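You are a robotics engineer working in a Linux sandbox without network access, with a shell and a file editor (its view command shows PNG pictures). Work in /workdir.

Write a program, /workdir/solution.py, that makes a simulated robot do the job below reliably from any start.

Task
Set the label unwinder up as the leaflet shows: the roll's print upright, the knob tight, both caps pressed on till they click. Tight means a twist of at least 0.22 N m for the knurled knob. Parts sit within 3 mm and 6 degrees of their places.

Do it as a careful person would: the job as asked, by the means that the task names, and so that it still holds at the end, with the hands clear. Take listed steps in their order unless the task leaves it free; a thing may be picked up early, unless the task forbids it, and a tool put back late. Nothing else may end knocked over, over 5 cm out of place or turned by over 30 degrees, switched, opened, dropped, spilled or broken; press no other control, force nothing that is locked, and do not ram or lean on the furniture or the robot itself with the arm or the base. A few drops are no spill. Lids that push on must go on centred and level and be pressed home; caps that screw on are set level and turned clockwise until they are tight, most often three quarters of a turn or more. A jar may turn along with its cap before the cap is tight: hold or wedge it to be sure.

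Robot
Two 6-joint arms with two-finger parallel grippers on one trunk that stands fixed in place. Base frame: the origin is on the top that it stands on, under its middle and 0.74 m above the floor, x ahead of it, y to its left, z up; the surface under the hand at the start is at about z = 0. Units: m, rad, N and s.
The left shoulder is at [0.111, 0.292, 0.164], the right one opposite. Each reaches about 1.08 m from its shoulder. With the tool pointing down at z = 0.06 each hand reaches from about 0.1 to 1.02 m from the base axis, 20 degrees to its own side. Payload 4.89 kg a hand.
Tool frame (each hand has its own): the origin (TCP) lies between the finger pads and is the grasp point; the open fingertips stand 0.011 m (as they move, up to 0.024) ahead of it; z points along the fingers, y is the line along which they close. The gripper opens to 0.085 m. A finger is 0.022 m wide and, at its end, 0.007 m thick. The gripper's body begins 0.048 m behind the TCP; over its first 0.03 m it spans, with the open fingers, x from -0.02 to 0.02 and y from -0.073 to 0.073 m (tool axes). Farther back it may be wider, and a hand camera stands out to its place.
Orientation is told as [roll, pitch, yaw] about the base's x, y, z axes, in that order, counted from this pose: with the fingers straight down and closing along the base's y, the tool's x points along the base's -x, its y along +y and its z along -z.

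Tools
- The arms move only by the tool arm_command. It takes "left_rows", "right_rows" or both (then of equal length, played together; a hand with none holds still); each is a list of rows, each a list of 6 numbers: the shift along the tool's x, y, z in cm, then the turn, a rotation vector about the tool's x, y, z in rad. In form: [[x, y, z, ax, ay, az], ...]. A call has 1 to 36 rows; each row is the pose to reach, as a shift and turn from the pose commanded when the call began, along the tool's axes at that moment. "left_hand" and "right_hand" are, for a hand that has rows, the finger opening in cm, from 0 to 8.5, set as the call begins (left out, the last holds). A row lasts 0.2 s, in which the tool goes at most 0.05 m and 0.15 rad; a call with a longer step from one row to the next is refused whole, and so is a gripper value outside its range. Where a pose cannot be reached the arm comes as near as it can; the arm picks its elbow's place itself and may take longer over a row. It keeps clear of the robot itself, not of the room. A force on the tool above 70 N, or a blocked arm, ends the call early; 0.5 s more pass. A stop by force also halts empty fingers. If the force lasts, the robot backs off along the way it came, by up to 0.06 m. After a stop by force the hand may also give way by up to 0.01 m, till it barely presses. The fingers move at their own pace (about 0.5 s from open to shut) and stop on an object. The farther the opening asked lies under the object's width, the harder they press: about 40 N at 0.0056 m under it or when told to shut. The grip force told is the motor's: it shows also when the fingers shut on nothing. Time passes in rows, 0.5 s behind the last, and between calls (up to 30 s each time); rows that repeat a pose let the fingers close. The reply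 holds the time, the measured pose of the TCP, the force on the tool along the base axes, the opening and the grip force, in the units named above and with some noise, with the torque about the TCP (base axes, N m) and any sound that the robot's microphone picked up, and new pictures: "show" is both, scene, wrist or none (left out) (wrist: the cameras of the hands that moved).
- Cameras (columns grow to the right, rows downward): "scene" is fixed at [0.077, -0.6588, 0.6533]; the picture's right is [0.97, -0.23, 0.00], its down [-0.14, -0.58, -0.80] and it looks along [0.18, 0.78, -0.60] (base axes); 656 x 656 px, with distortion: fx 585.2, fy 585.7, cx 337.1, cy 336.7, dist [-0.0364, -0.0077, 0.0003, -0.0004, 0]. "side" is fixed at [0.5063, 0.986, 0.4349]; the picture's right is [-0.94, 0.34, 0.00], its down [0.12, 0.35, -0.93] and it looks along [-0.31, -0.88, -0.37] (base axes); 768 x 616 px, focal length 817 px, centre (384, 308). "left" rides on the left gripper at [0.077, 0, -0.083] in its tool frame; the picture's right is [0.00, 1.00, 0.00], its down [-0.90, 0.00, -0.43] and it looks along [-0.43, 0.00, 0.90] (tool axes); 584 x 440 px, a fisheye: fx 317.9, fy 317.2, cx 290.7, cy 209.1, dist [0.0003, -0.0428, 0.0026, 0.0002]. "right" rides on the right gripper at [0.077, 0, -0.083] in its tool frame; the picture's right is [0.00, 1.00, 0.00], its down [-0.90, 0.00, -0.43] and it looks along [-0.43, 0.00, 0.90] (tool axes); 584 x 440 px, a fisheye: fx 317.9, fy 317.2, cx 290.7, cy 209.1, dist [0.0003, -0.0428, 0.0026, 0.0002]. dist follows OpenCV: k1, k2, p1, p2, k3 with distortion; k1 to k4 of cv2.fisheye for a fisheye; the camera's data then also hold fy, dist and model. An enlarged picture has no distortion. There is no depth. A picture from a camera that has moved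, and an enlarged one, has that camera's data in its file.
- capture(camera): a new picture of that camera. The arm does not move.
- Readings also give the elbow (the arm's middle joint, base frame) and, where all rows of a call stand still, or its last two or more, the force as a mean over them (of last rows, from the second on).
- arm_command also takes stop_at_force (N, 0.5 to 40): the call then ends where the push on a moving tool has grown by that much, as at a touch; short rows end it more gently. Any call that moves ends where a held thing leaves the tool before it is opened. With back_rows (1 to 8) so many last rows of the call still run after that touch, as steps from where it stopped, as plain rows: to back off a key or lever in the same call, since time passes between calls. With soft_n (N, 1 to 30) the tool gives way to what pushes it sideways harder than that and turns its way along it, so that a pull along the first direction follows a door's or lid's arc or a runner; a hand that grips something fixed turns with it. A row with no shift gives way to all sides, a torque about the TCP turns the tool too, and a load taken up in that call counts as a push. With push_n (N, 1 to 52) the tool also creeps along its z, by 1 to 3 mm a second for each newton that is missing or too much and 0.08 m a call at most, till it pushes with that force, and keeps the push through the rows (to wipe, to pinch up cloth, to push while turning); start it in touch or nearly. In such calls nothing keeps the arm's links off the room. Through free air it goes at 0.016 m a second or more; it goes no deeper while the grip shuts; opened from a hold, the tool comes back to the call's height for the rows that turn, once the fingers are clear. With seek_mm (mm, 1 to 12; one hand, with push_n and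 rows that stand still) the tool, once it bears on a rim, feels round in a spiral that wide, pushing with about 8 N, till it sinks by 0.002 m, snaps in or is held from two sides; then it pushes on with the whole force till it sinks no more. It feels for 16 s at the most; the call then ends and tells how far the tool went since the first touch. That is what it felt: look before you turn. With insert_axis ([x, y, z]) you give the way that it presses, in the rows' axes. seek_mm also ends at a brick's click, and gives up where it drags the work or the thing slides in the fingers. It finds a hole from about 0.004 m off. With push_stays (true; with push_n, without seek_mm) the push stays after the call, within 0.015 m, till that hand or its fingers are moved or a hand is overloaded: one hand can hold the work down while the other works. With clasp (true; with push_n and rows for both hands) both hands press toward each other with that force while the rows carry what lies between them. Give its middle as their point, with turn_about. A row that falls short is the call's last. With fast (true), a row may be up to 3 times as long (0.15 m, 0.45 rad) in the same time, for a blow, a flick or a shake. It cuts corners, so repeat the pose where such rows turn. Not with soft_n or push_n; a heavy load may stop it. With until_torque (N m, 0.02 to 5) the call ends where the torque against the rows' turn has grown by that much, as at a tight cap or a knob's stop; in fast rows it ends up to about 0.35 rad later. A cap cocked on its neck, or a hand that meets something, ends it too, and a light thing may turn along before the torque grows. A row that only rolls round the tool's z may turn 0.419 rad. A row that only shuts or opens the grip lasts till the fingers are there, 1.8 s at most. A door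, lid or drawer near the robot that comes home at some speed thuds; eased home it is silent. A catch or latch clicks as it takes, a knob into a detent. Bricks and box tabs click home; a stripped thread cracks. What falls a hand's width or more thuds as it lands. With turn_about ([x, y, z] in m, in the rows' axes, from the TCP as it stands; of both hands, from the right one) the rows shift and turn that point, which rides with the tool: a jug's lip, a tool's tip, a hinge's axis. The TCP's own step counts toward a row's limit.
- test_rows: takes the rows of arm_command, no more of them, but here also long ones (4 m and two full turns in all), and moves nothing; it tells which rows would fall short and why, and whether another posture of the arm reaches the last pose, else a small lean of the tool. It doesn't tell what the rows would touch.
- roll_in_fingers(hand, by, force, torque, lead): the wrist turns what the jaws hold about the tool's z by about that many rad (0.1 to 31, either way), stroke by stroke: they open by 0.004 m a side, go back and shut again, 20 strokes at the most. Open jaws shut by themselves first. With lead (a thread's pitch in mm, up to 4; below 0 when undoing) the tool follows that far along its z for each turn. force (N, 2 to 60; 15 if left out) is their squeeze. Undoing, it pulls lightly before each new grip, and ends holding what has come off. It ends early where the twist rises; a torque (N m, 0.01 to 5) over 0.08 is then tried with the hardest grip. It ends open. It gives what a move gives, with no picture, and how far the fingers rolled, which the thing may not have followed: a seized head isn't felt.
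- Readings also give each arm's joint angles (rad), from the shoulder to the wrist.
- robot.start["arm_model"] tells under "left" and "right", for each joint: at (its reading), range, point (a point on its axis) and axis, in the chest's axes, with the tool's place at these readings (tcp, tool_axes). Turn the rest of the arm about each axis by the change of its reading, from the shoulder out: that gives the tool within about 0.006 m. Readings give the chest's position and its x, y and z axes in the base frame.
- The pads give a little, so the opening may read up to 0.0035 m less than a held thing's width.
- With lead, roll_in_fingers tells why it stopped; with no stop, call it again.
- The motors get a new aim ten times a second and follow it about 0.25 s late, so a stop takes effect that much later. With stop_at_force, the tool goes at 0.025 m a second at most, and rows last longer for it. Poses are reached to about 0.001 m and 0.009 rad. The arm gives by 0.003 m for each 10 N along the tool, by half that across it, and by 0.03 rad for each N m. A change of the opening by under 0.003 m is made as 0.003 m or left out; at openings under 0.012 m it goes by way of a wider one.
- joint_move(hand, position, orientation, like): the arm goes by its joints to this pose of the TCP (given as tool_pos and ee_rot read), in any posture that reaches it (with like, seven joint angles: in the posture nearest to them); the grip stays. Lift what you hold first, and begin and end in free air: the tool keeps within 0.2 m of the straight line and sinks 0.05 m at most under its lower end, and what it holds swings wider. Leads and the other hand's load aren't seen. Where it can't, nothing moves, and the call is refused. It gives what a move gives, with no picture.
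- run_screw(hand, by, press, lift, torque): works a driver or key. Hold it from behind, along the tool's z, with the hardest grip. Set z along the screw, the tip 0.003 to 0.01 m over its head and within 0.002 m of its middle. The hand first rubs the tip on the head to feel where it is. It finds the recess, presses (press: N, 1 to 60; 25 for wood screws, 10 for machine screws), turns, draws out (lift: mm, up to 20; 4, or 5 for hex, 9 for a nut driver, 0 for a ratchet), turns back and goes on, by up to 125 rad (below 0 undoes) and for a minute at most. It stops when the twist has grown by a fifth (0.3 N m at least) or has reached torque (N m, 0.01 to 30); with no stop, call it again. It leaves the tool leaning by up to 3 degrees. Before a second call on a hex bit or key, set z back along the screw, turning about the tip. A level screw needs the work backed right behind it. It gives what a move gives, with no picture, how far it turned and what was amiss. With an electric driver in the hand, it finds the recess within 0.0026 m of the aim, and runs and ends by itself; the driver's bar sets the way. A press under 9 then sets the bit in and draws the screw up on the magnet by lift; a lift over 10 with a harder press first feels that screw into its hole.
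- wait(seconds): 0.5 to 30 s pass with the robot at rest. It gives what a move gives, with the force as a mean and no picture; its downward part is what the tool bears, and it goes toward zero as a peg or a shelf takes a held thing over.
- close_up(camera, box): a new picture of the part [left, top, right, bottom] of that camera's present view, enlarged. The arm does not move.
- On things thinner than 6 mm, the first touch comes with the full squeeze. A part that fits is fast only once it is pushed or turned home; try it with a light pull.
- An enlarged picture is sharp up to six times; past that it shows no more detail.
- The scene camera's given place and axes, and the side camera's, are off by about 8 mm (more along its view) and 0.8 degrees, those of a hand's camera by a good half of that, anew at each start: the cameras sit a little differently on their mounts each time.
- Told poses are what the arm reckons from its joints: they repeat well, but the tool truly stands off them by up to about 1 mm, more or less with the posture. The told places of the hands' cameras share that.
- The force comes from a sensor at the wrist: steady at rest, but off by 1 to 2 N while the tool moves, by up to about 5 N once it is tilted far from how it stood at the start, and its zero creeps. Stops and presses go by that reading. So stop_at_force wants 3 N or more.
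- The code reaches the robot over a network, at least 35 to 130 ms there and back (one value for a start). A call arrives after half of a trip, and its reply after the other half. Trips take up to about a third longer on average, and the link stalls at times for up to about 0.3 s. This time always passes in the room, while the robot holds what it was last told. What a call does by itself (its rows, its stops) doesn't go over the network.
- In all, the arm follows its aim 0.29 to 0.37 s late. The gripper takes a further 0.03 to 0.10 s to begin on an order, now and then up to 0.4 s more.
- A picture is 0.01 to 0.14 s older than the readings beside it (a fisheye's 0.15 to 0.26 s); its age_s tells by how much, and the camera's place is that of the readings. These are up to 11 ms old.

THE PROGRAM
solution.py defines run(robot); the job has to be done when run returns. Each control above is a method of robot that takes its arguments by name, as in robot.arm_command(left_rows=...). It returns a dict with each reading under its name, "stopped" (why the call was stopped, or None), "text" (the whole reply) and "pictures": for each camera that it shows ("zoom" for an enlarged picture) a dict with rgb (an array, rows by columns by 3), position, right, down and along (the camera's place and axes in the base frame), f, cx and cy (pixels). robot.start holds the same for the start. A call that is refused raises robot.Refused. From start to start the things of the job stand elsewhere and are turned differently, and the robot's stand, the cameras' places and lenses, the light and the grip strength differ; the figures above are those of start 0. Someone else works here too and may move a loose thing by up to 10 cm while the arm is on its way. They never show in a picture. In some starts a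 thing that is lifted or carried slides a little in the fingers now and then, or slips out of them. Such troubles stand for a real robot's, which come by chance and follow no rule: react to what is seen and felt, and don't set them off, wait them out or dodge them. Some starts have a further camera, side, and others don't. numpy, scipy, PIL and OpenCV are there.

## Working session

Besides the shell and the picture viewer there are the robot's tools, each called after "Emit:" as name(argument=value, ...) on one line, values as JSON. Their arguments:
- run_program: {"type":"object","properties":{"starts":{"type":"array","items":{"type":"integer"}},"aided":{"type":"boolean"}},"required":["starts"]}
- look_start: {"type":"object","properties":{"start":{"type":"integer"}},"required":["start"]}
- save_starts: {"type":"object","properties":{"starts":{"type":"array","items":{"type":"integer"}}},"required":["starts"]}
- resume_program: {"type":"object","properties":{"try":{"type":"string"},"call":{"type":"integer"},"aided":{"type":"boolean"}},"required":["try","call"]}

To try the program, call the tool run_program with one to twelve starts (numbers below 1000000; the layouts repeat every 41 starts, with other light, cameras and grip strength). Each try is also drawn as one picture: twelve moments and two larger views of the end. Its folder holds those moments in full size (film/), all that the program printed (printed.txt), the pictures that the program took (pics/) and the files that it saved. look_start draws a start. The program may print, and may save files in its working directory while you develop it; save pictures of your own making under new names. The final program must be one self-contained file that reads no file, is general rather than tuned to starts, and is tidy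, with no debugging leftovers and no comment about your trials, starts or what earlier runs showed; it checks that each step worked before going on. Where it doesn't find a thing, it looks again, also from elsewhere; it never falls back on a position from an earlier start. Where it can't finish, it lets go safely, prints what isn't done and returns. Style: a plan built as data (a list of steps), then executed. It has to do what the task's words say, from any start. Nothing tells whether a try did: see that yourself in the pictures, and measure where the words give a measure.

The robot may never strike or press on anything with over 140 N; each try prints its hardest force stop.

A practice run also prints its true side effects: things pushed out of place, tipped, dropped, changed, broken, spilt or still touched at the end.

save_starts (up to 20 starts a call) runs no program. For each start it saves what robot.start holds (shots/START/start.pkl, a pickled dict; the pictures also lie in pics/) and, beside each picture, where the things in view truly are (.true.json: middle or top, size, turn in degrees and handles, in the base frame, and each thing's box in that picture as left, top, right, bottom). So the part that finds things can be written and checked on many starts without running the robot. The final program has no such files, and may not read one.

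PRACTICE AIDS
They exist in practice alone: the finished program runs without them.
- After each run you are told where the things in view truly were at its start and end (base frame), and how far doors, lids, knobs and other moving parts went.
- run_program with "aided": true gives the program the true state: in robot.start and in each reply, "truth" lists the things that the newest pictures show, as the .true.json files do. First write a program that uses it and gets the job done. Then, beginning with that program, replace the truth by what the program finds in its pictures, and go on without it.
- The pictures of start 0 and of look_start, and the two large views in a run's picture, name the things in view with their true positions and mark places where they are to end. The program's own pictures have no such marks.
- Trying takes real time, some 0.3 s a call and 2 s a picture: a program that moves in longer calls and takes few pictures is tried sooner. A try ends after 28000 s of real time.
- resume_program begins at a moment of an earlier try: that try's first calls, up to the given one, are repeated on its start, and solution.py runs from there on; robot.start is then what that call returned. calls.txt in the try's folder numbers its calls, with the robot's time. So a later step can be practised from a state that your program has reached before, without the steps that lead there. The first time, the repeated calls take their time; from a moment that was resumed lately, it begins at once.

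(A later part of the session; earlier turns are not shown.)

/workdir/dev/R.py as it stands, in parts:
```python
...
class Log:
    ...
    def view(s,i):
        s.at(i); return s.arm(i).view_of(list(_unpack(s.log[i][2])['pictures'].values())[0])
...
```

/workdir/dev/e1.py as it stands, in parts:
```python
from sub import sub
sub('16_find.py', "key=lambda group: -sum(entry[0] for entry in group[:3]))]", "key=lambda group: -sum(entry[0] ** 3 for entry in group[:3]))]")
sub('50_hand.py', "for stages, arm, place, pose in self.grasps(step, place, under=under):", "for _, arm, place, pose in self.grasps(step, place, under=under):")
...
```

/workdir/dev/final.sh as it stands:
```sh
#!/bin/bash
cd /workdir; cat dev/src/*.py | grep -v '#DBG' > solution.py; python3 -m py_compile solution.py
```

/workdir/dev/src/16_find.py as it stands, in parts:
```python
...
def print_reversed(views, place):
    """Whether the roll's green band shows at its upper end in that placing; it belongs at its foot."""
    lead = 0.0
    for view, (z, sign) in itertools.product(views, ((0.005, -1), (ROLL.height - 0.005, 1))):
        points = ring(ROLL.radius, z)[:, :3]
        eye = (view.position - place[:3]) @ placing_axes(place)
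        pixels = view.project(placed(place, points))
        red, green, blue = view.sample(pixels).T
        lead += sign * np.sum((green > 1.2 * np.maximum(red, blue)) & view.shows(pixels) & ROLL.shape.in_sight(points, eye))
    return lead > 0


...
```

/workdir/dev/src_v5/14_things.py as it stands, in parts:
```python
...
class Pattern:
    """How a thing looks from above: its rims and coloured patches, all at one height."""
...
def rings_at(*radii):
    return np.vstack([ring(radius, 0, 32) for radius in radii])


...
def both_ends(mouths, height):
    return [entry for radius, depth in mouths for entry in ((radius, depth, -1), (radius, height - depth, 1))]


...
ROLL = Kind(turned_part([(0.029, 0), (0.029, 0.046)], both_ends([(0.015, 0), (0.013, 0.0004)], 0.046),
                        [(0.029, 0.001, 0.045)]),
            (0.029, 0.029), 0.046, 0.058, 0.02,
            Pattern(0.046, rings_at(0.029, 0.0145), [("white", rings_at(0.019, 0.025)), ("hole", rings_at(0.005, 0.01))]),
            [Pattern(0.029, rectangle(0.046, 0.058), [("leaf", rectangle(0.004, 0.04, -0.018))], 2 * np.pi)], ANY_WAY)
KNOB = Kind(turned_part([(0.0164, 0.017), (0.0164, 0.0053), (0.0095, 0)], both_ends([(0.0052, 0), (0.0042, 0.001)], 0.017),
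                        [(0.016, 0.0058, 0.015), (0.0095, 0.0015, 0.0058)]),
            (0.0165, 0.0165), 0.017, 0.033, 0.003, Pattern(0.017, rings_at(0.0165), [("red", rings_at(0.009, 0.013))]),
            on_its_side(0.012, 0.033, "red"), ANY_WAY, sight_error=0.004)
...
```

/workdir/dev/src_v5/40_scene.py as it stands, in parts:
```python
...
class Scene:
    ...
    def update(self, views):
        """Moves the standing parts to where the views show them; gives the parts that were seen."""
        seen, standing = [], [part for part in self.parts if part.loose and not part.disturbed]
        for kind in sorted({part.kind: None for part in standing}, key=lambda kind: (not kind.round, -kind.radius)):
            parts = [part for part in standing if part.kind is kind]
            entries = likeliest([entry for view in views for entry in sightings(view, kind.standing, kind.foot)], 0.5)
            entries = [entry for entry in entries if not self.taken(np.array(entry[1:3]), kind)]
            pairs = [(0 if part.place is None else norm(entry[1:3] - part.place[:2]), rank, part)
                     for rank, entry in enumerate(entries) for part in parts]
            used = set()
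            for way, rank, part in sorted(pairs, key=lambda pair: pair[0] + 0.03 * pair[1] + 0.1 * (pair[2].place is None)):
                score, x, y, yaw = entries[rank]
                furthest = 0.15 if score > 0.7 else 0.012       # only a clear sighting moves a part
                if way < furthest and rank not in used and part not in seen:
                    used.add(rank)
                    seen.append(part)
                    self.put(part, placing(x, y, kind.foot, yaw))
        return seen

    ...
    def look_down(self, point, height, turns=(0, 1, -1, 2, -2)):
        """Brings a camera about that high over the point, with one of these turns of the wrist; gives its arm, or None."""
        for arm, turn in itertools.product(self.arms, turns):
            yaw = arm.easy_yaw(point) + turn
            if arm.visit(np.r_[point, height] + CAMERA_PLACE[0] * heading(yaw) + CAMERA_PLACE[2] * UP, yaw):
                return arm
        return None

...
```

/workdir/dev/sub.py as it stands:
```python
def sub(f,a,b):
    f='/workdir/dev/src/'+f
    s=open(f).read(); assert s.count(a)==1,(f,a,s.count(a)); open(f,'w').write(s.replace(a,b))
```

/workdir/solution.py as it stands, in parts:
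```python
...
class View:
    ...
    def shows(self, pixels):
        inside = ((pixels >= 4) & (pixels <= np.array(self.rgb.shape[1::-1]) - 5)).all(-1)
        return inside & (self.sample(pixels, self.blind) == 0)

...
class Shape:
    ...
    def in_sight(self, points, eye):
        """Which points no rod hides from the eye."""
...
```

```bash
cd /workdir/dev; cat > e2.py <<'EOF'
from sub import sub
sub('14_things.py', '''            Pattern(0.046, rings_at(0.029, 0.0145), [("white", rings_at(0.019, 0.025)), ("hole", rings_at(0.005, 0.01))]),
''', '''            Pattern(0.046, rings_at(0.029, 0.0145),
                    [("white", rings_at(0.019, 0.025)), ("hole", rings_at(0.005, 0.01))]),
''')
sub('14_things.py', '''(0.0095, 0)], both_ends([(0.0052, 0), (0.0042, 0.001)], 0.017),
''', '''(0.0095, 0)],
                        both_ends([(0.0052, 0), (0.0042, 0.001)], 0.017),
''')
sub('16_find.py', '''        lead += sign * np.sum((green > 1.2 * np.maximum(red, blue)) & view.shows(pixels) & ROLL.shape.in_sight(points, eye))
''', '''        shown = view.shows(pixels) & ROLL.shape.in_sight(points, eye)
        lead += sign * np.sum(shown & (green > 1.2 * np.maximum(red, blue)))
''')
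sub('40_scene.py', '''            used = set()
            for way, rank, part in sorted(pairs, key=lambda pair: pair[0] + 0.03 * pair[1] + 0.1 * (pair[2].place is None)):
''', '''            pairs.sort(key=lambda pair: pair[0] + 0.03 * pair[1] + 0.1 * (pair[2].place is None))
            used = set()
            for way, rank, part in pairs:
''')
sub('40_scene.py', '''"""Brings a camera about that high over the point, with one of these turns of the wrist; gives its arm, or None."""''',
 '''"""Brings a camera about that high over the point, at one of these wrist turns; gives its arm, or None."""''')
EOF
python3 e2.py; ./final.sh; awk 'length>120{print FILENAME": "FNR": "length": "$0}' ../solution.py; python3 lint.py; grep -n "#" ../solution.py | cut -c1-150 | head -80; md5sum ../solution.py
```

```text
50:# ---------------------------------------------------------------- pictures
105:# ---------------------------------------------------------------- fitting shapes to edges
106:# A placing is [x, y, z, slant, tilt, yaw] of a thing's foot: it is turned by the yaw, then slanted
107:# about its own x and then tilted about its own y.
109:FAINTEST_EDGE = 0.12        # weaker steps in colour are taken for grain
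140:    rings: list = field(default_factory=list)       # x, y, radius, z, number of points
141:    mouths: list = field(default_factory=list)      # radius, z, 1 if it faces up or -1 if down
142:    rods: list = field(default_factory=list)        # x, y, radius, foot, top
143:    boxes: list = field(default_factory=list)       # x, half length, half width, foot, top
144:    sheets: list = field(default_factory=list)      # half thickness, corners [x, z] anticlockwise, yaw
145:    lines: list = field(default_factory=list)       # start, end, number of points
146:    sunk: float = -1.0                              # what lies under this height is hidden
277:# ---------------------------------------------------------------- the things
279:# The base plate's frame: x runs from the spindle's end to the slot's end.
297:# The leaflet is known by its sheet's edges and its dark plan view with the red knob in it.
310:    patches: list           # colours and the points where they lie
311:    turns: float = 0.0      # the range of yaws in which it looks different
312:    coarse: int = 1         # how many times coarser than usual the search for it may be
319:    span: tuple             # half its size along x and y
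321:    width: float            # between the fingers
322:    tips: float             # the fingertips' height over its foot
324:    lying: list             # how it may look when it has fallen
325:    rests: tuple = (0.0,)   # the tilts at which it stays put on the table
327:    foot: float = 0.0       # how high over the table it stands while loose
328:    fallen: "Kind" = None   # the same part as it is taken when it has fallen over
329:    most_askew: float = np.pi       # how far the fingers may slope against its axis
330:    sight_error: float = 0.003      # how far off its seat it may seem while it sits there
477:# The peel plate is taken by its faces from its stand, and by its edges when it lies flat.
490:# ---------------------------------------------------------------- finding things
636:# ---------------------------------------------------------------- the arms' shape
637:# A pose is [x, y, z, yaw, lean]: the closing line stays level, and the fingers
638:# lean about it, toward the hand camera's side when lean is positive.
756:# ---------------------------------------------------------------- moving
758:TRAVEL_FLOOR = 0.08         # hand and load travel this far above the table, over any loose part
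759:OWN_MARGIN = 0.018          # the robot keeps an arm this far from its own links
760:BENCH_HALF_WIDTH = 0.52     # the job's parts lie within this of the base plate, in y
761:NEXT_STATION = 0.34         # this far past the base plate's middle, only the fingers may come low
769:        self.posts = {}         # name -> upright cylinders [x, y, radius, height]
770:        self.leaflet = None     # the placing of the middle of its foot edge
771:        self.plate = None       # the base plate's placing
852:        self.mount, self.plate = np.zeros(6), None      # the base plate as this arm reckons it
903:                np.where(moving[..., 3] > 0.015, moving[..., 2] - moving[..., 3], 1).min(1)]     # all but fingertips
942:            if norm(turn - before) > np.pi:         # past half a turn
1047:# ---------------------------------------------------------------- knowing where things are
1053:                   (0.33, 0.72, 0, 0)]}       # x, y, yaw and lean of poses that between them show the table
1054:SURVEY_SHIFTS = [(0, 0, 0), (0.03, 0.1, 0.02), (-0.03, -0.1, 0.02)]     # for a first look and for further ones
1061:    place: np.ndarray = None    # where it is loose on the bench; None while it is held, fitted or lost
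1062:    last_at: np.ndarray = None  # the point of the table where it was last known to be
1064:    disturbed: bool = False     # it may no longer stand as it was laid out
1171:                furthest = 0.15 if score > 0.7 else 0.012       # only a clear sighting moves a part
1240:# ---------------------------------------------------------------- handling parts
1242:HOVER = 0.085               # how high the hand stands over a part while it looks at it
1243:SLACK = 0.02                # how much wider than a part the fingers open
1244:SQUEEZE = 0.008             # how much narrower than a part they are told to shut
1245:MOST_LEAN = (-0.7, 0.87)    # from the one to the other, a held part turns by a right angle
1256:    origin: np.ndarray          # the placing that it was taken from
1257:    sight: "Hold" = None        # the same as the hand's camera makes it out
1258:    met: float = 0.0            # the share of its edges that the camera made out at first
1284:        tilt = 0.002 if kind is PEEL_PLATE else 0.01        # seen edge-on, a tilt hardly shows
1302:    lean: float                 # how far the hand may lean for it
1364:        self.tried = []         # the gripping poses tried since a part last came into the fingers
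1599:# ---------------------------------------------------------------- fastening
1600:# Each begins with the part held just over its seat, or with an open hand over the part on its seat.
1602:THREAD_PITCH = 1.25         # mm
1603:KNOB_TORQUE = 0.33          # N m, well over the 0.22 that counts as tight
1702:# ---------------------------------------------------------------- the job
1705:    # part, its kind, its seat, its foot's height at the seat's mouth and at home, how it goes on, most lean
1755:    except Exception as trouble:        # whatever went wrong, the hands still have to come clear
803d23061e006dda46686c72fce77d7c  ../solution.py
```

Emit:
run_program(starts=[40,213,233,276,320,364,407,447,485,531], aided=false)

```text
start 40: the program ran to its end; ended at 665 s after 317 calls; force stops 0; side effects: none; picture: runs/032_start40/film.png
truly, at the start (base frame, m): hub flange middle [0.16, 0.209, 0.025], turned 153.0 degrees; basil label roll middle [0.339, 0.42, 0.023], turned -114.0 degrees; cover flange middle [0.457, 0.015, 0.009], turned 98.0 degrees; guide roller middle [0.476, -0.302, 0.025], turned 57.0 degrees; guide roller middle [0.421, -0.22, 0.025], turned -145.0 degrees; peel plate middle [0.336, -0.188, 0.036], turned -86.0 degrees; knurled knob middle [0.407, 0.2, 0.009], turned 162.0 degrees; retaining cap middle [0.086, -0.032, 0.008], turned 37.0 degrees; retaining cap middle [0.472, -0.113, 0.008], turned 1.0 degrees; leaflet middle [0.625, 0.03, 0.133], turned -90.0 degrees; plate stand middle [0.336, -0.188, 0.008], turned -86.0 degrees
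truly, at the end (base frame, m): hub flange middle [0.335, 0.07, 0.041], turned 139.0 degrees; basil label roll middle [0.335, 0.069, 0.042], turned -115.0 degrees; cover flange middle [0.335, 0.07, 0.075], turned 144.0 degrees; guide roller middle [0.376, -0.025, 0.041], turned -172.0 degrees; guide roller middle [0.3, -0.056, 0.041], turned -86.0 degrees; peel plate middle [0.336, -0.165, 0.045], turned -116.0 degrees; knurled knob middle [0.335, 0.07, 0.092], turned 144.0 degrees; retaining cap middle [0.375, -0.025, 0.075], turned -7.0 degrees; retaining cap middle [0.3, -0.055, 0.075], turned -27.0 degrees
Mishap: the right arm was stopped on its way: stopped in row 7 (right hand): the held thing left the tool; the commanded pose is now the measured one.
Mishap: the right arm was stopped on its way: stopped in row 9 (right hand): the held thing left the tool; the commanded pose is now the measured one.
The label unwinder is set up.

start 213: the program ran to its end; ended at 1035 s after 463 calls; force stops 0; side effects: none; picture: runs/032_start213/film.png
truly, at the start (base frame, m): hub flange middle [0.183, 0.615, 0.025], turned -120.0 degrees; basil label roll middle [0.126, 0.755, 0.023], turned 0.0 degrees; cover flange middle [0.195, 0.426, 0.009], turned 170.0 degrees; guide roller middle [0.115, 0.281, 0.025], turned 150.0 degrees; guide roller middle [0.22, 0.227, 0.025], turned 82.0 degrees; peel plate middle [0.312, 0.183, 0.036], turned -76.0 degrees; knurled knob middle [0.413, 0.794, 0.009], turned 167.0 degrees; retaining cap middle [0.447, 0.429, 0.008], turned 73.0 degrees; retaining cap middle [0.444, 0.301, 0.008], turned 166.0 degrees; thick roller middle [0.31, 0.058, 0.03], turned -90.0 degrees; thinnest roller middle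 [0.31, 0.0, 0.03], turned -90.0 degrees; thickest roller middle [0.31, -0.058, 0.03], turned -90.0 degrees; thumb nut middle [0.435, -0.015, 0.009], turned -90.0 degrees; roller rack middle [0.31, -0.03, 0.017], turned -90.0 degrees; thin roller middle [0.31, -0.116, 0.03], turned -90.0 degrees; plate stand middle [0.312, 0.183, 0.008], turned -76.0 degrees
truly, at the end (base frame, m): hub flange middle [0.335, 0.52, 0.041], turned -135.0 degrees; basil label roll middle [0.335, 0.52, 0.042], turned -60.0 degrees; cover flange middle [0.335, 0.52, 0.075], turned 93.0 degrees; guide roller middle [0.375, 0.425, 0.041], turned -135.0 degrees; guide roller middle [0.3, 0.394, 0.041], turned -173.0 degrees; peel plate middle [0.335, 0.343, 0.04], turned 0.0 degrees; knurled knob middle [0.335, 0.52, 0.092], turned 120.0 degrees; retaining cap middle [0.3, 0.395, 0.075], turned 43.0 degrees; retaining cap middle [0.375, 0.425, 0.075], turned 151.0 degrees
Mishap: the right arm finds no clear way.
The label unwinder is set up.

start 233: the program ran to its end; ended at 734 s after 329 calls; force stops 0; side effects: none; picture: runs/032_start233/film.png
truly, at the start (base frame, m): hub flange middle [0.139, 0.048, 0.025], turned 91.0 degrees; basil label roll middle [0.172, 0.302, 0.023], turned -112.0 degrees; cover flange middle [0.33, 0.297, 0.009], turned 105.0 degrees; guide roller middle [0.246, -0.118, 0.025], turned 23.0 degrees; guide roller middle [0.394, -0.25, 0.025], turned -112.0 degrees; peel plate middle [0.444, -0.12, 0.036], turned -103.0 degrees; knurled knob middle [0.447, 0.289, 0.009], turned -173.0 degrees; retaining cap middle [0.293, -0.27, 0.008], turned 110.0 degrees; retaining cap middle [0.33, -0.116, 0.008], turned -66.0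 degrees; leaflet middle [0.611, 0.062, 0.133], turned -89.0 degrees; plate stand middle [0.444, -0.12, 0.008], turned -103.0 degrees
truly, at the end (base frame, m): hub flange middle [0.334, 0.12, 0.041], turned 151.0 degrees; basil label roll middle [0.334, 0.12, 0.042], turned -78.0 degrees; cover flange middle [0.335, 0.12, 0.075], turned 105.0 degrees; guide roller middle [0.374, 0.025, 0.041], turned -66.0 degrees; guide roller middle [0.3, -0.005, 0.041], turned -36.0 degrees; peel plate middle [0.335, -0.057, 0.04], turned -180.0 degrees; knurled knob middle [0.335, 0.12, 0.092], turned 155.0 degrees; retaining cap middle [0.375, 0.025, 0.075], turned 171.0 degrees; retaining cap middle [0.3, -0.005, 0.075], turned -111.0 degrees
The label unwinder is set up.

start 276: the program ran to its end; ended at 585 s after 260 calls; force stops 0; side effects: none; picture: runs/032_start276/film.png
truly, at the start (base frame, m): hub flange middle [0.216, 0.216, 0.025], turned -84.0 degrees; basil label roll middle [0.357, 0.391, 0.023], turned -20.0 degrees; cover flange middle [0.362, 0.22, 0.009], turned 112.0 degrees; guide roller middle [0.402, 0.087, 0.025], turned -17.0 degrees; guide roller middle [0.282, -0.334, 0.025], turned -168.0 degrees; peel plate middle [0.321, -0.239, 0.036], turned -108.0 degrees; knurled knob middle [0.072, 0.126, 0.009], turned -58.0 degrees; retaining cap middle [0.247, -0.182, 0.008], turned 39.0 degrees; retaining cap middle [0.4, -0.063, 0.008], turned -177.0 degrees; leaflet middle [0.575, 0.126, 0.133], turned -89.0 degrees; plate stand middle [0.321, -0.239, 0.008], turned -108.0 degrees
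truly, at the end (base frame, m): hub flange middle [0.285, 0.071, 0.041], turned -98.0 degrees; basil label roll middle [0.285, 0.07, 0.042], turned -20.0 degrees; cover flange middle [0.285, 0.07, 0.075], turned 111.0 degrees; guide roller middle [0.325, -0.025, 0.041], turned -32.0 degrees; guide roller middle [0.25, -0.056, 0.041], turned 148.0 degrees; peel plate middle [0.285, -0.107, 0.04], turned 0.0 degrees; knurled knob middle [0.285, 0.07, 0.092], turned -51.0 degrees; retaining cap middle [0.25, -0.055, 0.075], turned 55.0 degrees; retaining cap middle [0.325, -0.025, 0.075], turned 138.0 degrees
The label unwinder is set up.

start 320: the program ran to its end; ended at 559 s after 254 calls; force stops 0; side effects: none; picture: runs/032_start320/film.png
truly, at the start (base frame, m): hub flange middle [0.27, 0.342, 0.025], turned -151.0 degrees; basil label roll middle [0.141, 0.163, 0.023], turned 8.0 degrees; cover flange middle [0.429, 0.277, 0.009], turned 125.0 degrees; guide roller middle [0.301, -0.159, 0.025], turned -6.0 degrees; guide roller middle [0.214, -0.249, 0.025], turned -117.0 degrees; peel plate middle [0.431, -0.168, 0.036], turned -92.0 degrees; knurled knob middle [0.229, 0.221, 0.009], turned 139.0 degrees; retaining cap middle [0.357, -0.158, 0.008], turned -47.0 degrees; retaining cap middle [0.274, -0.216, 0.008], turned 169.0 degrees; leaflet middle [0.624, 0.085, 0.133], turned -90.0 degrees; plate stand middle [0.431, -0.168, 0.008], turned -92.0 degrees
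truly, at the end (base frame, m): hub flange middle [0.336, 0.12, 0.041], turned -166.0 degrees; basil label roll middle [0.335, 0.12, 0.042], turned -8.0 degrees; cover flange middle [0.335, 0.119, 0.075], turned 125.0 degrees; guide roller middle [0.376, 0.025, 0.041], turned -82.0 degrees; guide roller middle [0.3, -0.005, 0.041], turned -88.0 degrees; peel plate middle [0.335, -0.057, 0.04], turned 180.0 degrees; knurled knob middle [0.335, 0.12, 0.092], turned 39.0 degrees; retaining cap middle [0.375, 0.025, 0.075], turned 28.0 degrees; retaining cap middle [0.3, -0.005, 0.075], turned -177.0 degrees
The label unwinder is set up.

start 364: the program ran to its end; ended at 1245 s after 536 calls; force stops 0; side effects: none; picture: runs/032_start364/film.png
truly, at the start (base frame, m): hub flange middle [0.1, 0.141, 0.025], turned 55.0 degrees; basil label roll middle [0.228, 0.33, 0.023], turned -45.0 degrees; cover flange middle [0.353, 0.232, 0.009], turned -18.0 degrees; guide roller middle [0.206, -0.24, 0.025], turned 69.0 degrees; guide roller middle [0.308, -0.221, 0.025], turned 142.0 degrees; peel plate middle [0.439, -0.18, 0.036], turned -94.0 degrees; knurled knob middle [0.374, 0.337, 0.009], turned -76.0 degrees; retaining cap middle [0.196, -0.17, 0.008], turned -29.0 degrees; retaining cap middle [0.189, -0.091, 0.008], turned -79.0 degrees; leaflet middle [0.574, 0.035, 0.133], turned -90.0 degrees; plate stand middle [0.439, -0.18, 0.008], turned -94.0 degrees
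truly, at the end (base frame, m): hub flange middle [0.286, 0.07, 0.041], turned 60.0 degrees; basil label roll middle [0.287, 0.07, 0.042], turned 148.0 degrees; cover flange middle [0.285, 0.069, 0.075], turned -18.0 degrees; guide roller middle [0.325, -0.025, 0.041], turned 86.0 degrees; guide roller middle [0.25, -0.056, 0.041], turned -156.0 degrees; peel plate middle [0.285, -0.107, 0.04], turned 0.0 degrees; knurled knob middle [0.285, 0.07, 0.092], turned -100.0 degrees; retaining cap middle [0.325, -0.025, 0.075], turned 30.0 degrees; retaining cap middle [0.25, -0.055, 0.075], turned -124.0 degrees
Mishap: the fingers do not get round the label roll.
Mishap: the left arm was stopped on its way: stopped in row 7 (left hand): the held thing left the tool; the commanded pose is now the measured one.
The label unwinder is set up.

start 407: the program ran to its end; ended at 661 s after 292 calls; force stops 0; side effects: none; picture: runs/032_start407/film.png
truly, at the start (base frame, m): hub flange middle [0.105, 0.272, 0.025], turned -126.0 degrees; basil label roll middle [0.191, 0.14, 0.023], turned 34.0 degrees; cover flange middle [0.366, 0.311, 0.009], turned -109.0 degrees; guide roller middle [0.566, -0.191, 0.025], turned 25.0 degrees; guide roller middle [0.157, -0.216, 0.025], turned -48.0 degrees; peel plate middle [0.356, -0.204, 0.036], turned -103.0 degrees; knurled knob middle [0.482, 0.195, 0.009], turned -24.0 degrees; retaining cap middle [0.457, 0.0, 0.008], turned 118.0 degrees; retaining cap middle [0.425, -0.237, 0.008], turned -72.0 degrees; leaflet middle [0.624, 0.085, 0.133], turned -90.0 degrees; plate stand middle [0.356, -0.204, 0.008], turned -103.0 degrees; thick roller middle [0.31, -0.342, 0.03], turned -90.0 degrees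; thumb nut middle [0.435, -0.415, 0.009], turned -90.0 degrees
truly, at the end (base frame, m): hub flange middle [0.335, 0.12, 0.041], turned -141.0 degrees; cover flange middle [0.335, 0.12, 0.075], turned -107.0 degrees; guide roller middle [0.375, 0.025, 0.041], turned 56.0 degrees; guide roller middle [0.3, -0.005, 0.041], turned -93.0 degrees; peel plate middle [0.335, -0.057, 0.04], turned 0.0 degrees; knurled knob middle [0.335, 0.12, 0.092], turned -30.0 degrees; retaining cap middle [0.375, 0.025, 0.075], turned 73.0 degrees; retaining cap middle [0.3, -0.005, 0.075], turned -72.0 degrees
The label unwinder is set up.

start 447: the program ran to its end; ended at 692 s after 303 calls; force stops 0; side effects: none; picture: runs/032_start447/film.png
truly, at the start (base frame, m): hub flange middle [0.411, 0.464, 0.025], turned 121.0 degrees; basil label roll middle [0.197, 0.286, 0.023], turned -9.0 degrees; cover flange middle [0.405, 0.311, 0.009], turned -89.0 degrees; guide roller middle [0.174, -0.132, 0.025], turned 66.0 degrees; guide roller middle [0.079, -0.193, 0.025], turned -121.0 degrees; peel plate middle [0.345, -0.203, 0.036], turned -115.0 degrees; knurled knob middle [0.3, 0.263, 0.009], turned 13.0 degrees; retaining cap middle [0.338, -0.282, 0.008], turned -167.0 degrees; retaining cap middle [0.459, 0.006, 0.008], turned 13.0 degrees; leaflet middle [0.611, 0.159, 0.133], turned -95.0 degrees; plate stand middle [0.345, -0.203, 0.008], turned -115.0 degrees
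truly, at the end (base frame, m): hub flange middle [0.335, 0.12, 0.041], turned 58.0 degrees; basil label roll middle [0.335, 0.119, 0.042], turned -24.0 degrees; cover flange middle [0.335, 0.12, 0.075], turned -90.0 degrees; guide roller middle [0.376, 0.025, 0.041], turned 81.0 degrees; guide roller middle [0.3, -0.005, 0.041], turned -91.0 degrees; peel plate middle [0.335, -0.057, 0.04], turned 0.0 degrees; knurled knob middle [0.335, 0.12, 0.092], turned -15.0 degrees; retaining cap middle [0.375, 0.025, 0.075], turned -106.0 degrees; retaining cap middle [0.3, -0.005, 0.075], turned -18.0 degrees
The label unwinder is set up.

start 485: the program ran to its end; ended at 698 s after 322 calls; force stops 0; side effects: none; picture: runs/032_start485/film.png
truly, at the start (base frame, m): hub flange middle [0.15, 0.291, 0.025], turned -84.0 degrees; basil label roll middle [0.403, 0.423, 0.023], turned -98.0 degrees; cover flange middle [0.169, 0.125, 0.009], turned 65.0 degrees; guide roller middle [0.402, -0.222, 0.025], turned -30.0 degrees; guide roller middle [0.495, -0.242, 0.025], turned 88.0 degrees; peel plate middle [0.328, -0.18, 0.036], turned -70.0 degrees; knurled knob middle [0.315, 0.326, 0.009], turned 25.0 degrees; retaining cap middle [0.233, -0.116, 0.008], turned 174.0 degrees; retaining cap middle [0.4, -0.295, 0.008], turned -172.0 degrees; leaflet middle [0.573, 0.107, 0.133], turned -99.0 degrees; plate stand middle [0.328, -0.18, 0.008], turned -70.0 degrees; thick roller middle [0.31, -0.342, 0.03], turned -90.0 degrees; thumb nut middle [0.435, -0.415, 0.009], turned -90.0 degrees; thinnest roller middle [0.31, -0.4, 0.03], turned -90.0 degrees
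truly, at the end (base frame, m): hub flange middle [0.335, 0.119, 0.041], turned -98.0 degrees; basil label roll middle [0.335, 0.119, 0.042], turned -98.0 degrees; cover flange middle [0.334, 0.12, 0.075], turned 49.0 degrees; guide roller middle [0.375, 0.025, 0.041], turned 132.0 degrees; guide roller middle [0.3, -0.005, 0.041], turned 163.0 degrees; peel plate middle [0.335, -0.057, 0.04], turned 179.0 degrees; knurled knob middle [0.335, 0.12, 0.092], turned -2.0 degrees; retaining cap middle [0.3, -0.005, 0.075], turned 173.0 degrees; retaining cap middle [0.375, 0.025, 0.075], turned -156.0 degrees
The label unwinder is set up.

start 531: the program ran to its end; ended at 575 s after 260 calls; force stops 0; side effects: none; picture: runs/032_start531/film.png
truly, at the start (base frame, m): hub flange middle [0.116, 0.225, 0.025], turned 55.0 degrees; basil label roll middle [0.331, 0.286, 0.023], turned 171.0 degrees; cover flange middle [0.396, 0.166, 0.009], turned 75.0 degrees; guide roller middle [0.182, -0.282, 0.025], turned -175.0 degrees; guide roller middle [0.132, -0.012, 0.025], turned -40.0 degrees; peel plate middle [0.339, -0.252, 0.036], turned -92.0 degrees; knurled knob middle [0.244, 0.406, 0.009], turned 125.0 degrees; retaining cap middle [0.026, -0.161, 0.008], turned 2.0 degrees; retaining cap middle [0.203, -0.195, 0.008], turned -110.0 degrees; leaflet middle [0.571, 0.012, 0.133], turned -90.0 degrees; plate stand middle [0.339, -0.252, 0.008], turned -92.0 degrees
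truly, at the end (base frame, m): hub flange middle [0.285, 0.069, 0.041], turned 41.0 degrees; basil label roll middle [0.284, 0.069, 0.042], turned 171.0 degrees; cover flange middle [0.285, 0.069, 0.075], turned 75.0 degrees; guide roller middle [0.325, -0.025, 0.041], turned -159.0 degrees; guide roller middle [0.251, -0.055, 0.041], turned -101.0 degrees; peel plate middle [0.285, -0.107, 0.04], turned 0.0 degrees; knurled knob middle [0.285, 0.07, 0.092], turned 87.0 degrees; retaining cap middle [0.325, -0.025, 0.075], turned 16.0 degrees; retaining cap middle [0.25, -0.055, 0.075], turned -93.0 degrees
The label unwinder is set up.
```

View /workdir/runs/032_start40/film.png

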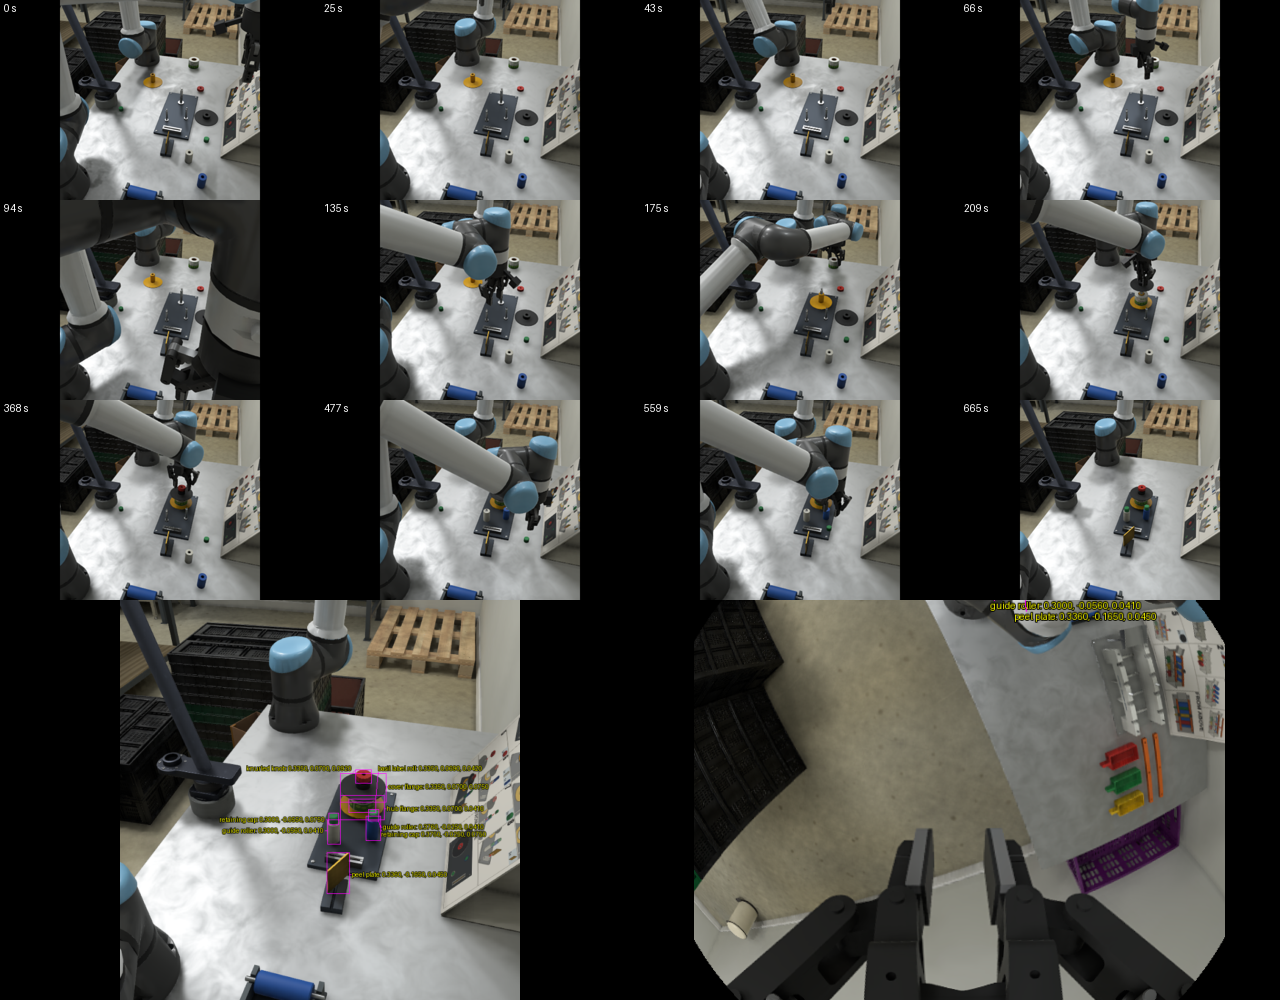

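```bash
cd /workdir/runs/032_start40; ls; ls pics | tail -22; tail -52 calls.txt | cut -c1-200; ls film
```

```text
calls.txt
film
film.png
pics
printed.txt
solution.py
316_zoom.json
316_zoom.png
319_zoom.json
319_zoom.png
321_zoom.json
321_zoom.png
326_zoom.json
326_zoom.png
331_zoom.json
331_zoom.png
335_right.json
335_right.png
336_zoom.json
336_zoom.png
339_zoom.json
339_zoom.png
341_zoom.json
341_zoom.png
350_zoom.json
350_zoom.png
351_zoom.json
351_zoom.png
266 595.1 s arm_command
267 595.4 s test_rows
268 597.3 s arm_command
269 597.3 s capture
270 597.7 s close_up
271 601.6 s arm_command
272 603.6 s arm_command
273 604.9 s arm_command
274 607.2 s arm_command
275 609.1 s arm_command
276 609.1 s test_rows
277 611.1 s arm_command
278 611.1 s capture
279 612.0 s close_up
280 613.6 s arm_command
281 618.1 s arm_command
282 618.1 s close_up
283 619.9 s arm_command
284 619.9 s close_up
285 622.1 s arm_command
286 622.2 s test_rows
287 625.1 s arm_command
288 625.1 s close_up
289 626.7 s arm_command
290 628.4 s arm_command
291 629.9 s arm_command
292 631.8 s arm_command
293 631.8 s close_up
294 633.1 s arm_command
295 633.2 s test_rows
296 635.5 s arm_command
297 635.5 s capture
298 636.3 s close_up
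299 637.9 s arm_command
300 642.5 s arm_command
301 642.5 s close_up
302 644.1 s arm_command
303 644.1 s close_up
304 646.3 s arm_command
305 646.4 s test_rows
306 648.5 s arm_command
307 649.7 s arm_command
308 651.6 s arm_command
309 652.8 s arm_command
310 652.8 s test_rows
311 655.5 s arm_command
312 655.6 s close_up
313 655.7 s close_up
314 655.8 s test_rows
315 659.5 s arm_command
316 659.5 s test_rows
317 665.2 s arm_command
00_0s.png
01_25s.png
02_43s.png
03_66s.png
04_94s.png
05_135s.png
06_175s.png
07_209s.png
08_368s.png
09_477s.png
10_559s.png
11_665s.png
```

```bash
cd /workdir/runs/032_start40; cat pics/350_zoom.json; echo; python3 - <<'EOF'
import cv2,numpy as np,glob
fs=sorted(glob.glob('pics/*.png'))[-11:]
ims=[]
for f in fs:
    im=cv2.imread(f); k=380/max(im.shape[:2]); im=cv2.resize(im,None,fx=k,fy=k); o=np.zeros((380,380,3),np.uint8); o[:im.shape[0],:im.shape[1]]=im; cv2.putText(o,f[5:-4],(3,14),0,.5,(0,0,255),1); ims.append(o)
ims+=[ims[0]*0]
cv2.imwrite('/workdir/dev/o.png',np.vstack([np.hstack(ims[i:i+4]) for i in (0,4,8)]))
EOF
```

```text
{"position": [0.2586, -0.1072, 0.2337], "right": [0.0001, 1.0, 0.0011], "down": [0.9016, -0.0006, 0.4325], "along": [0.4325, 0.0009, -0.9016], "f": 1233.2, "cx": 300.6, "cy": 343.6, "age_s": 0.194}
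```

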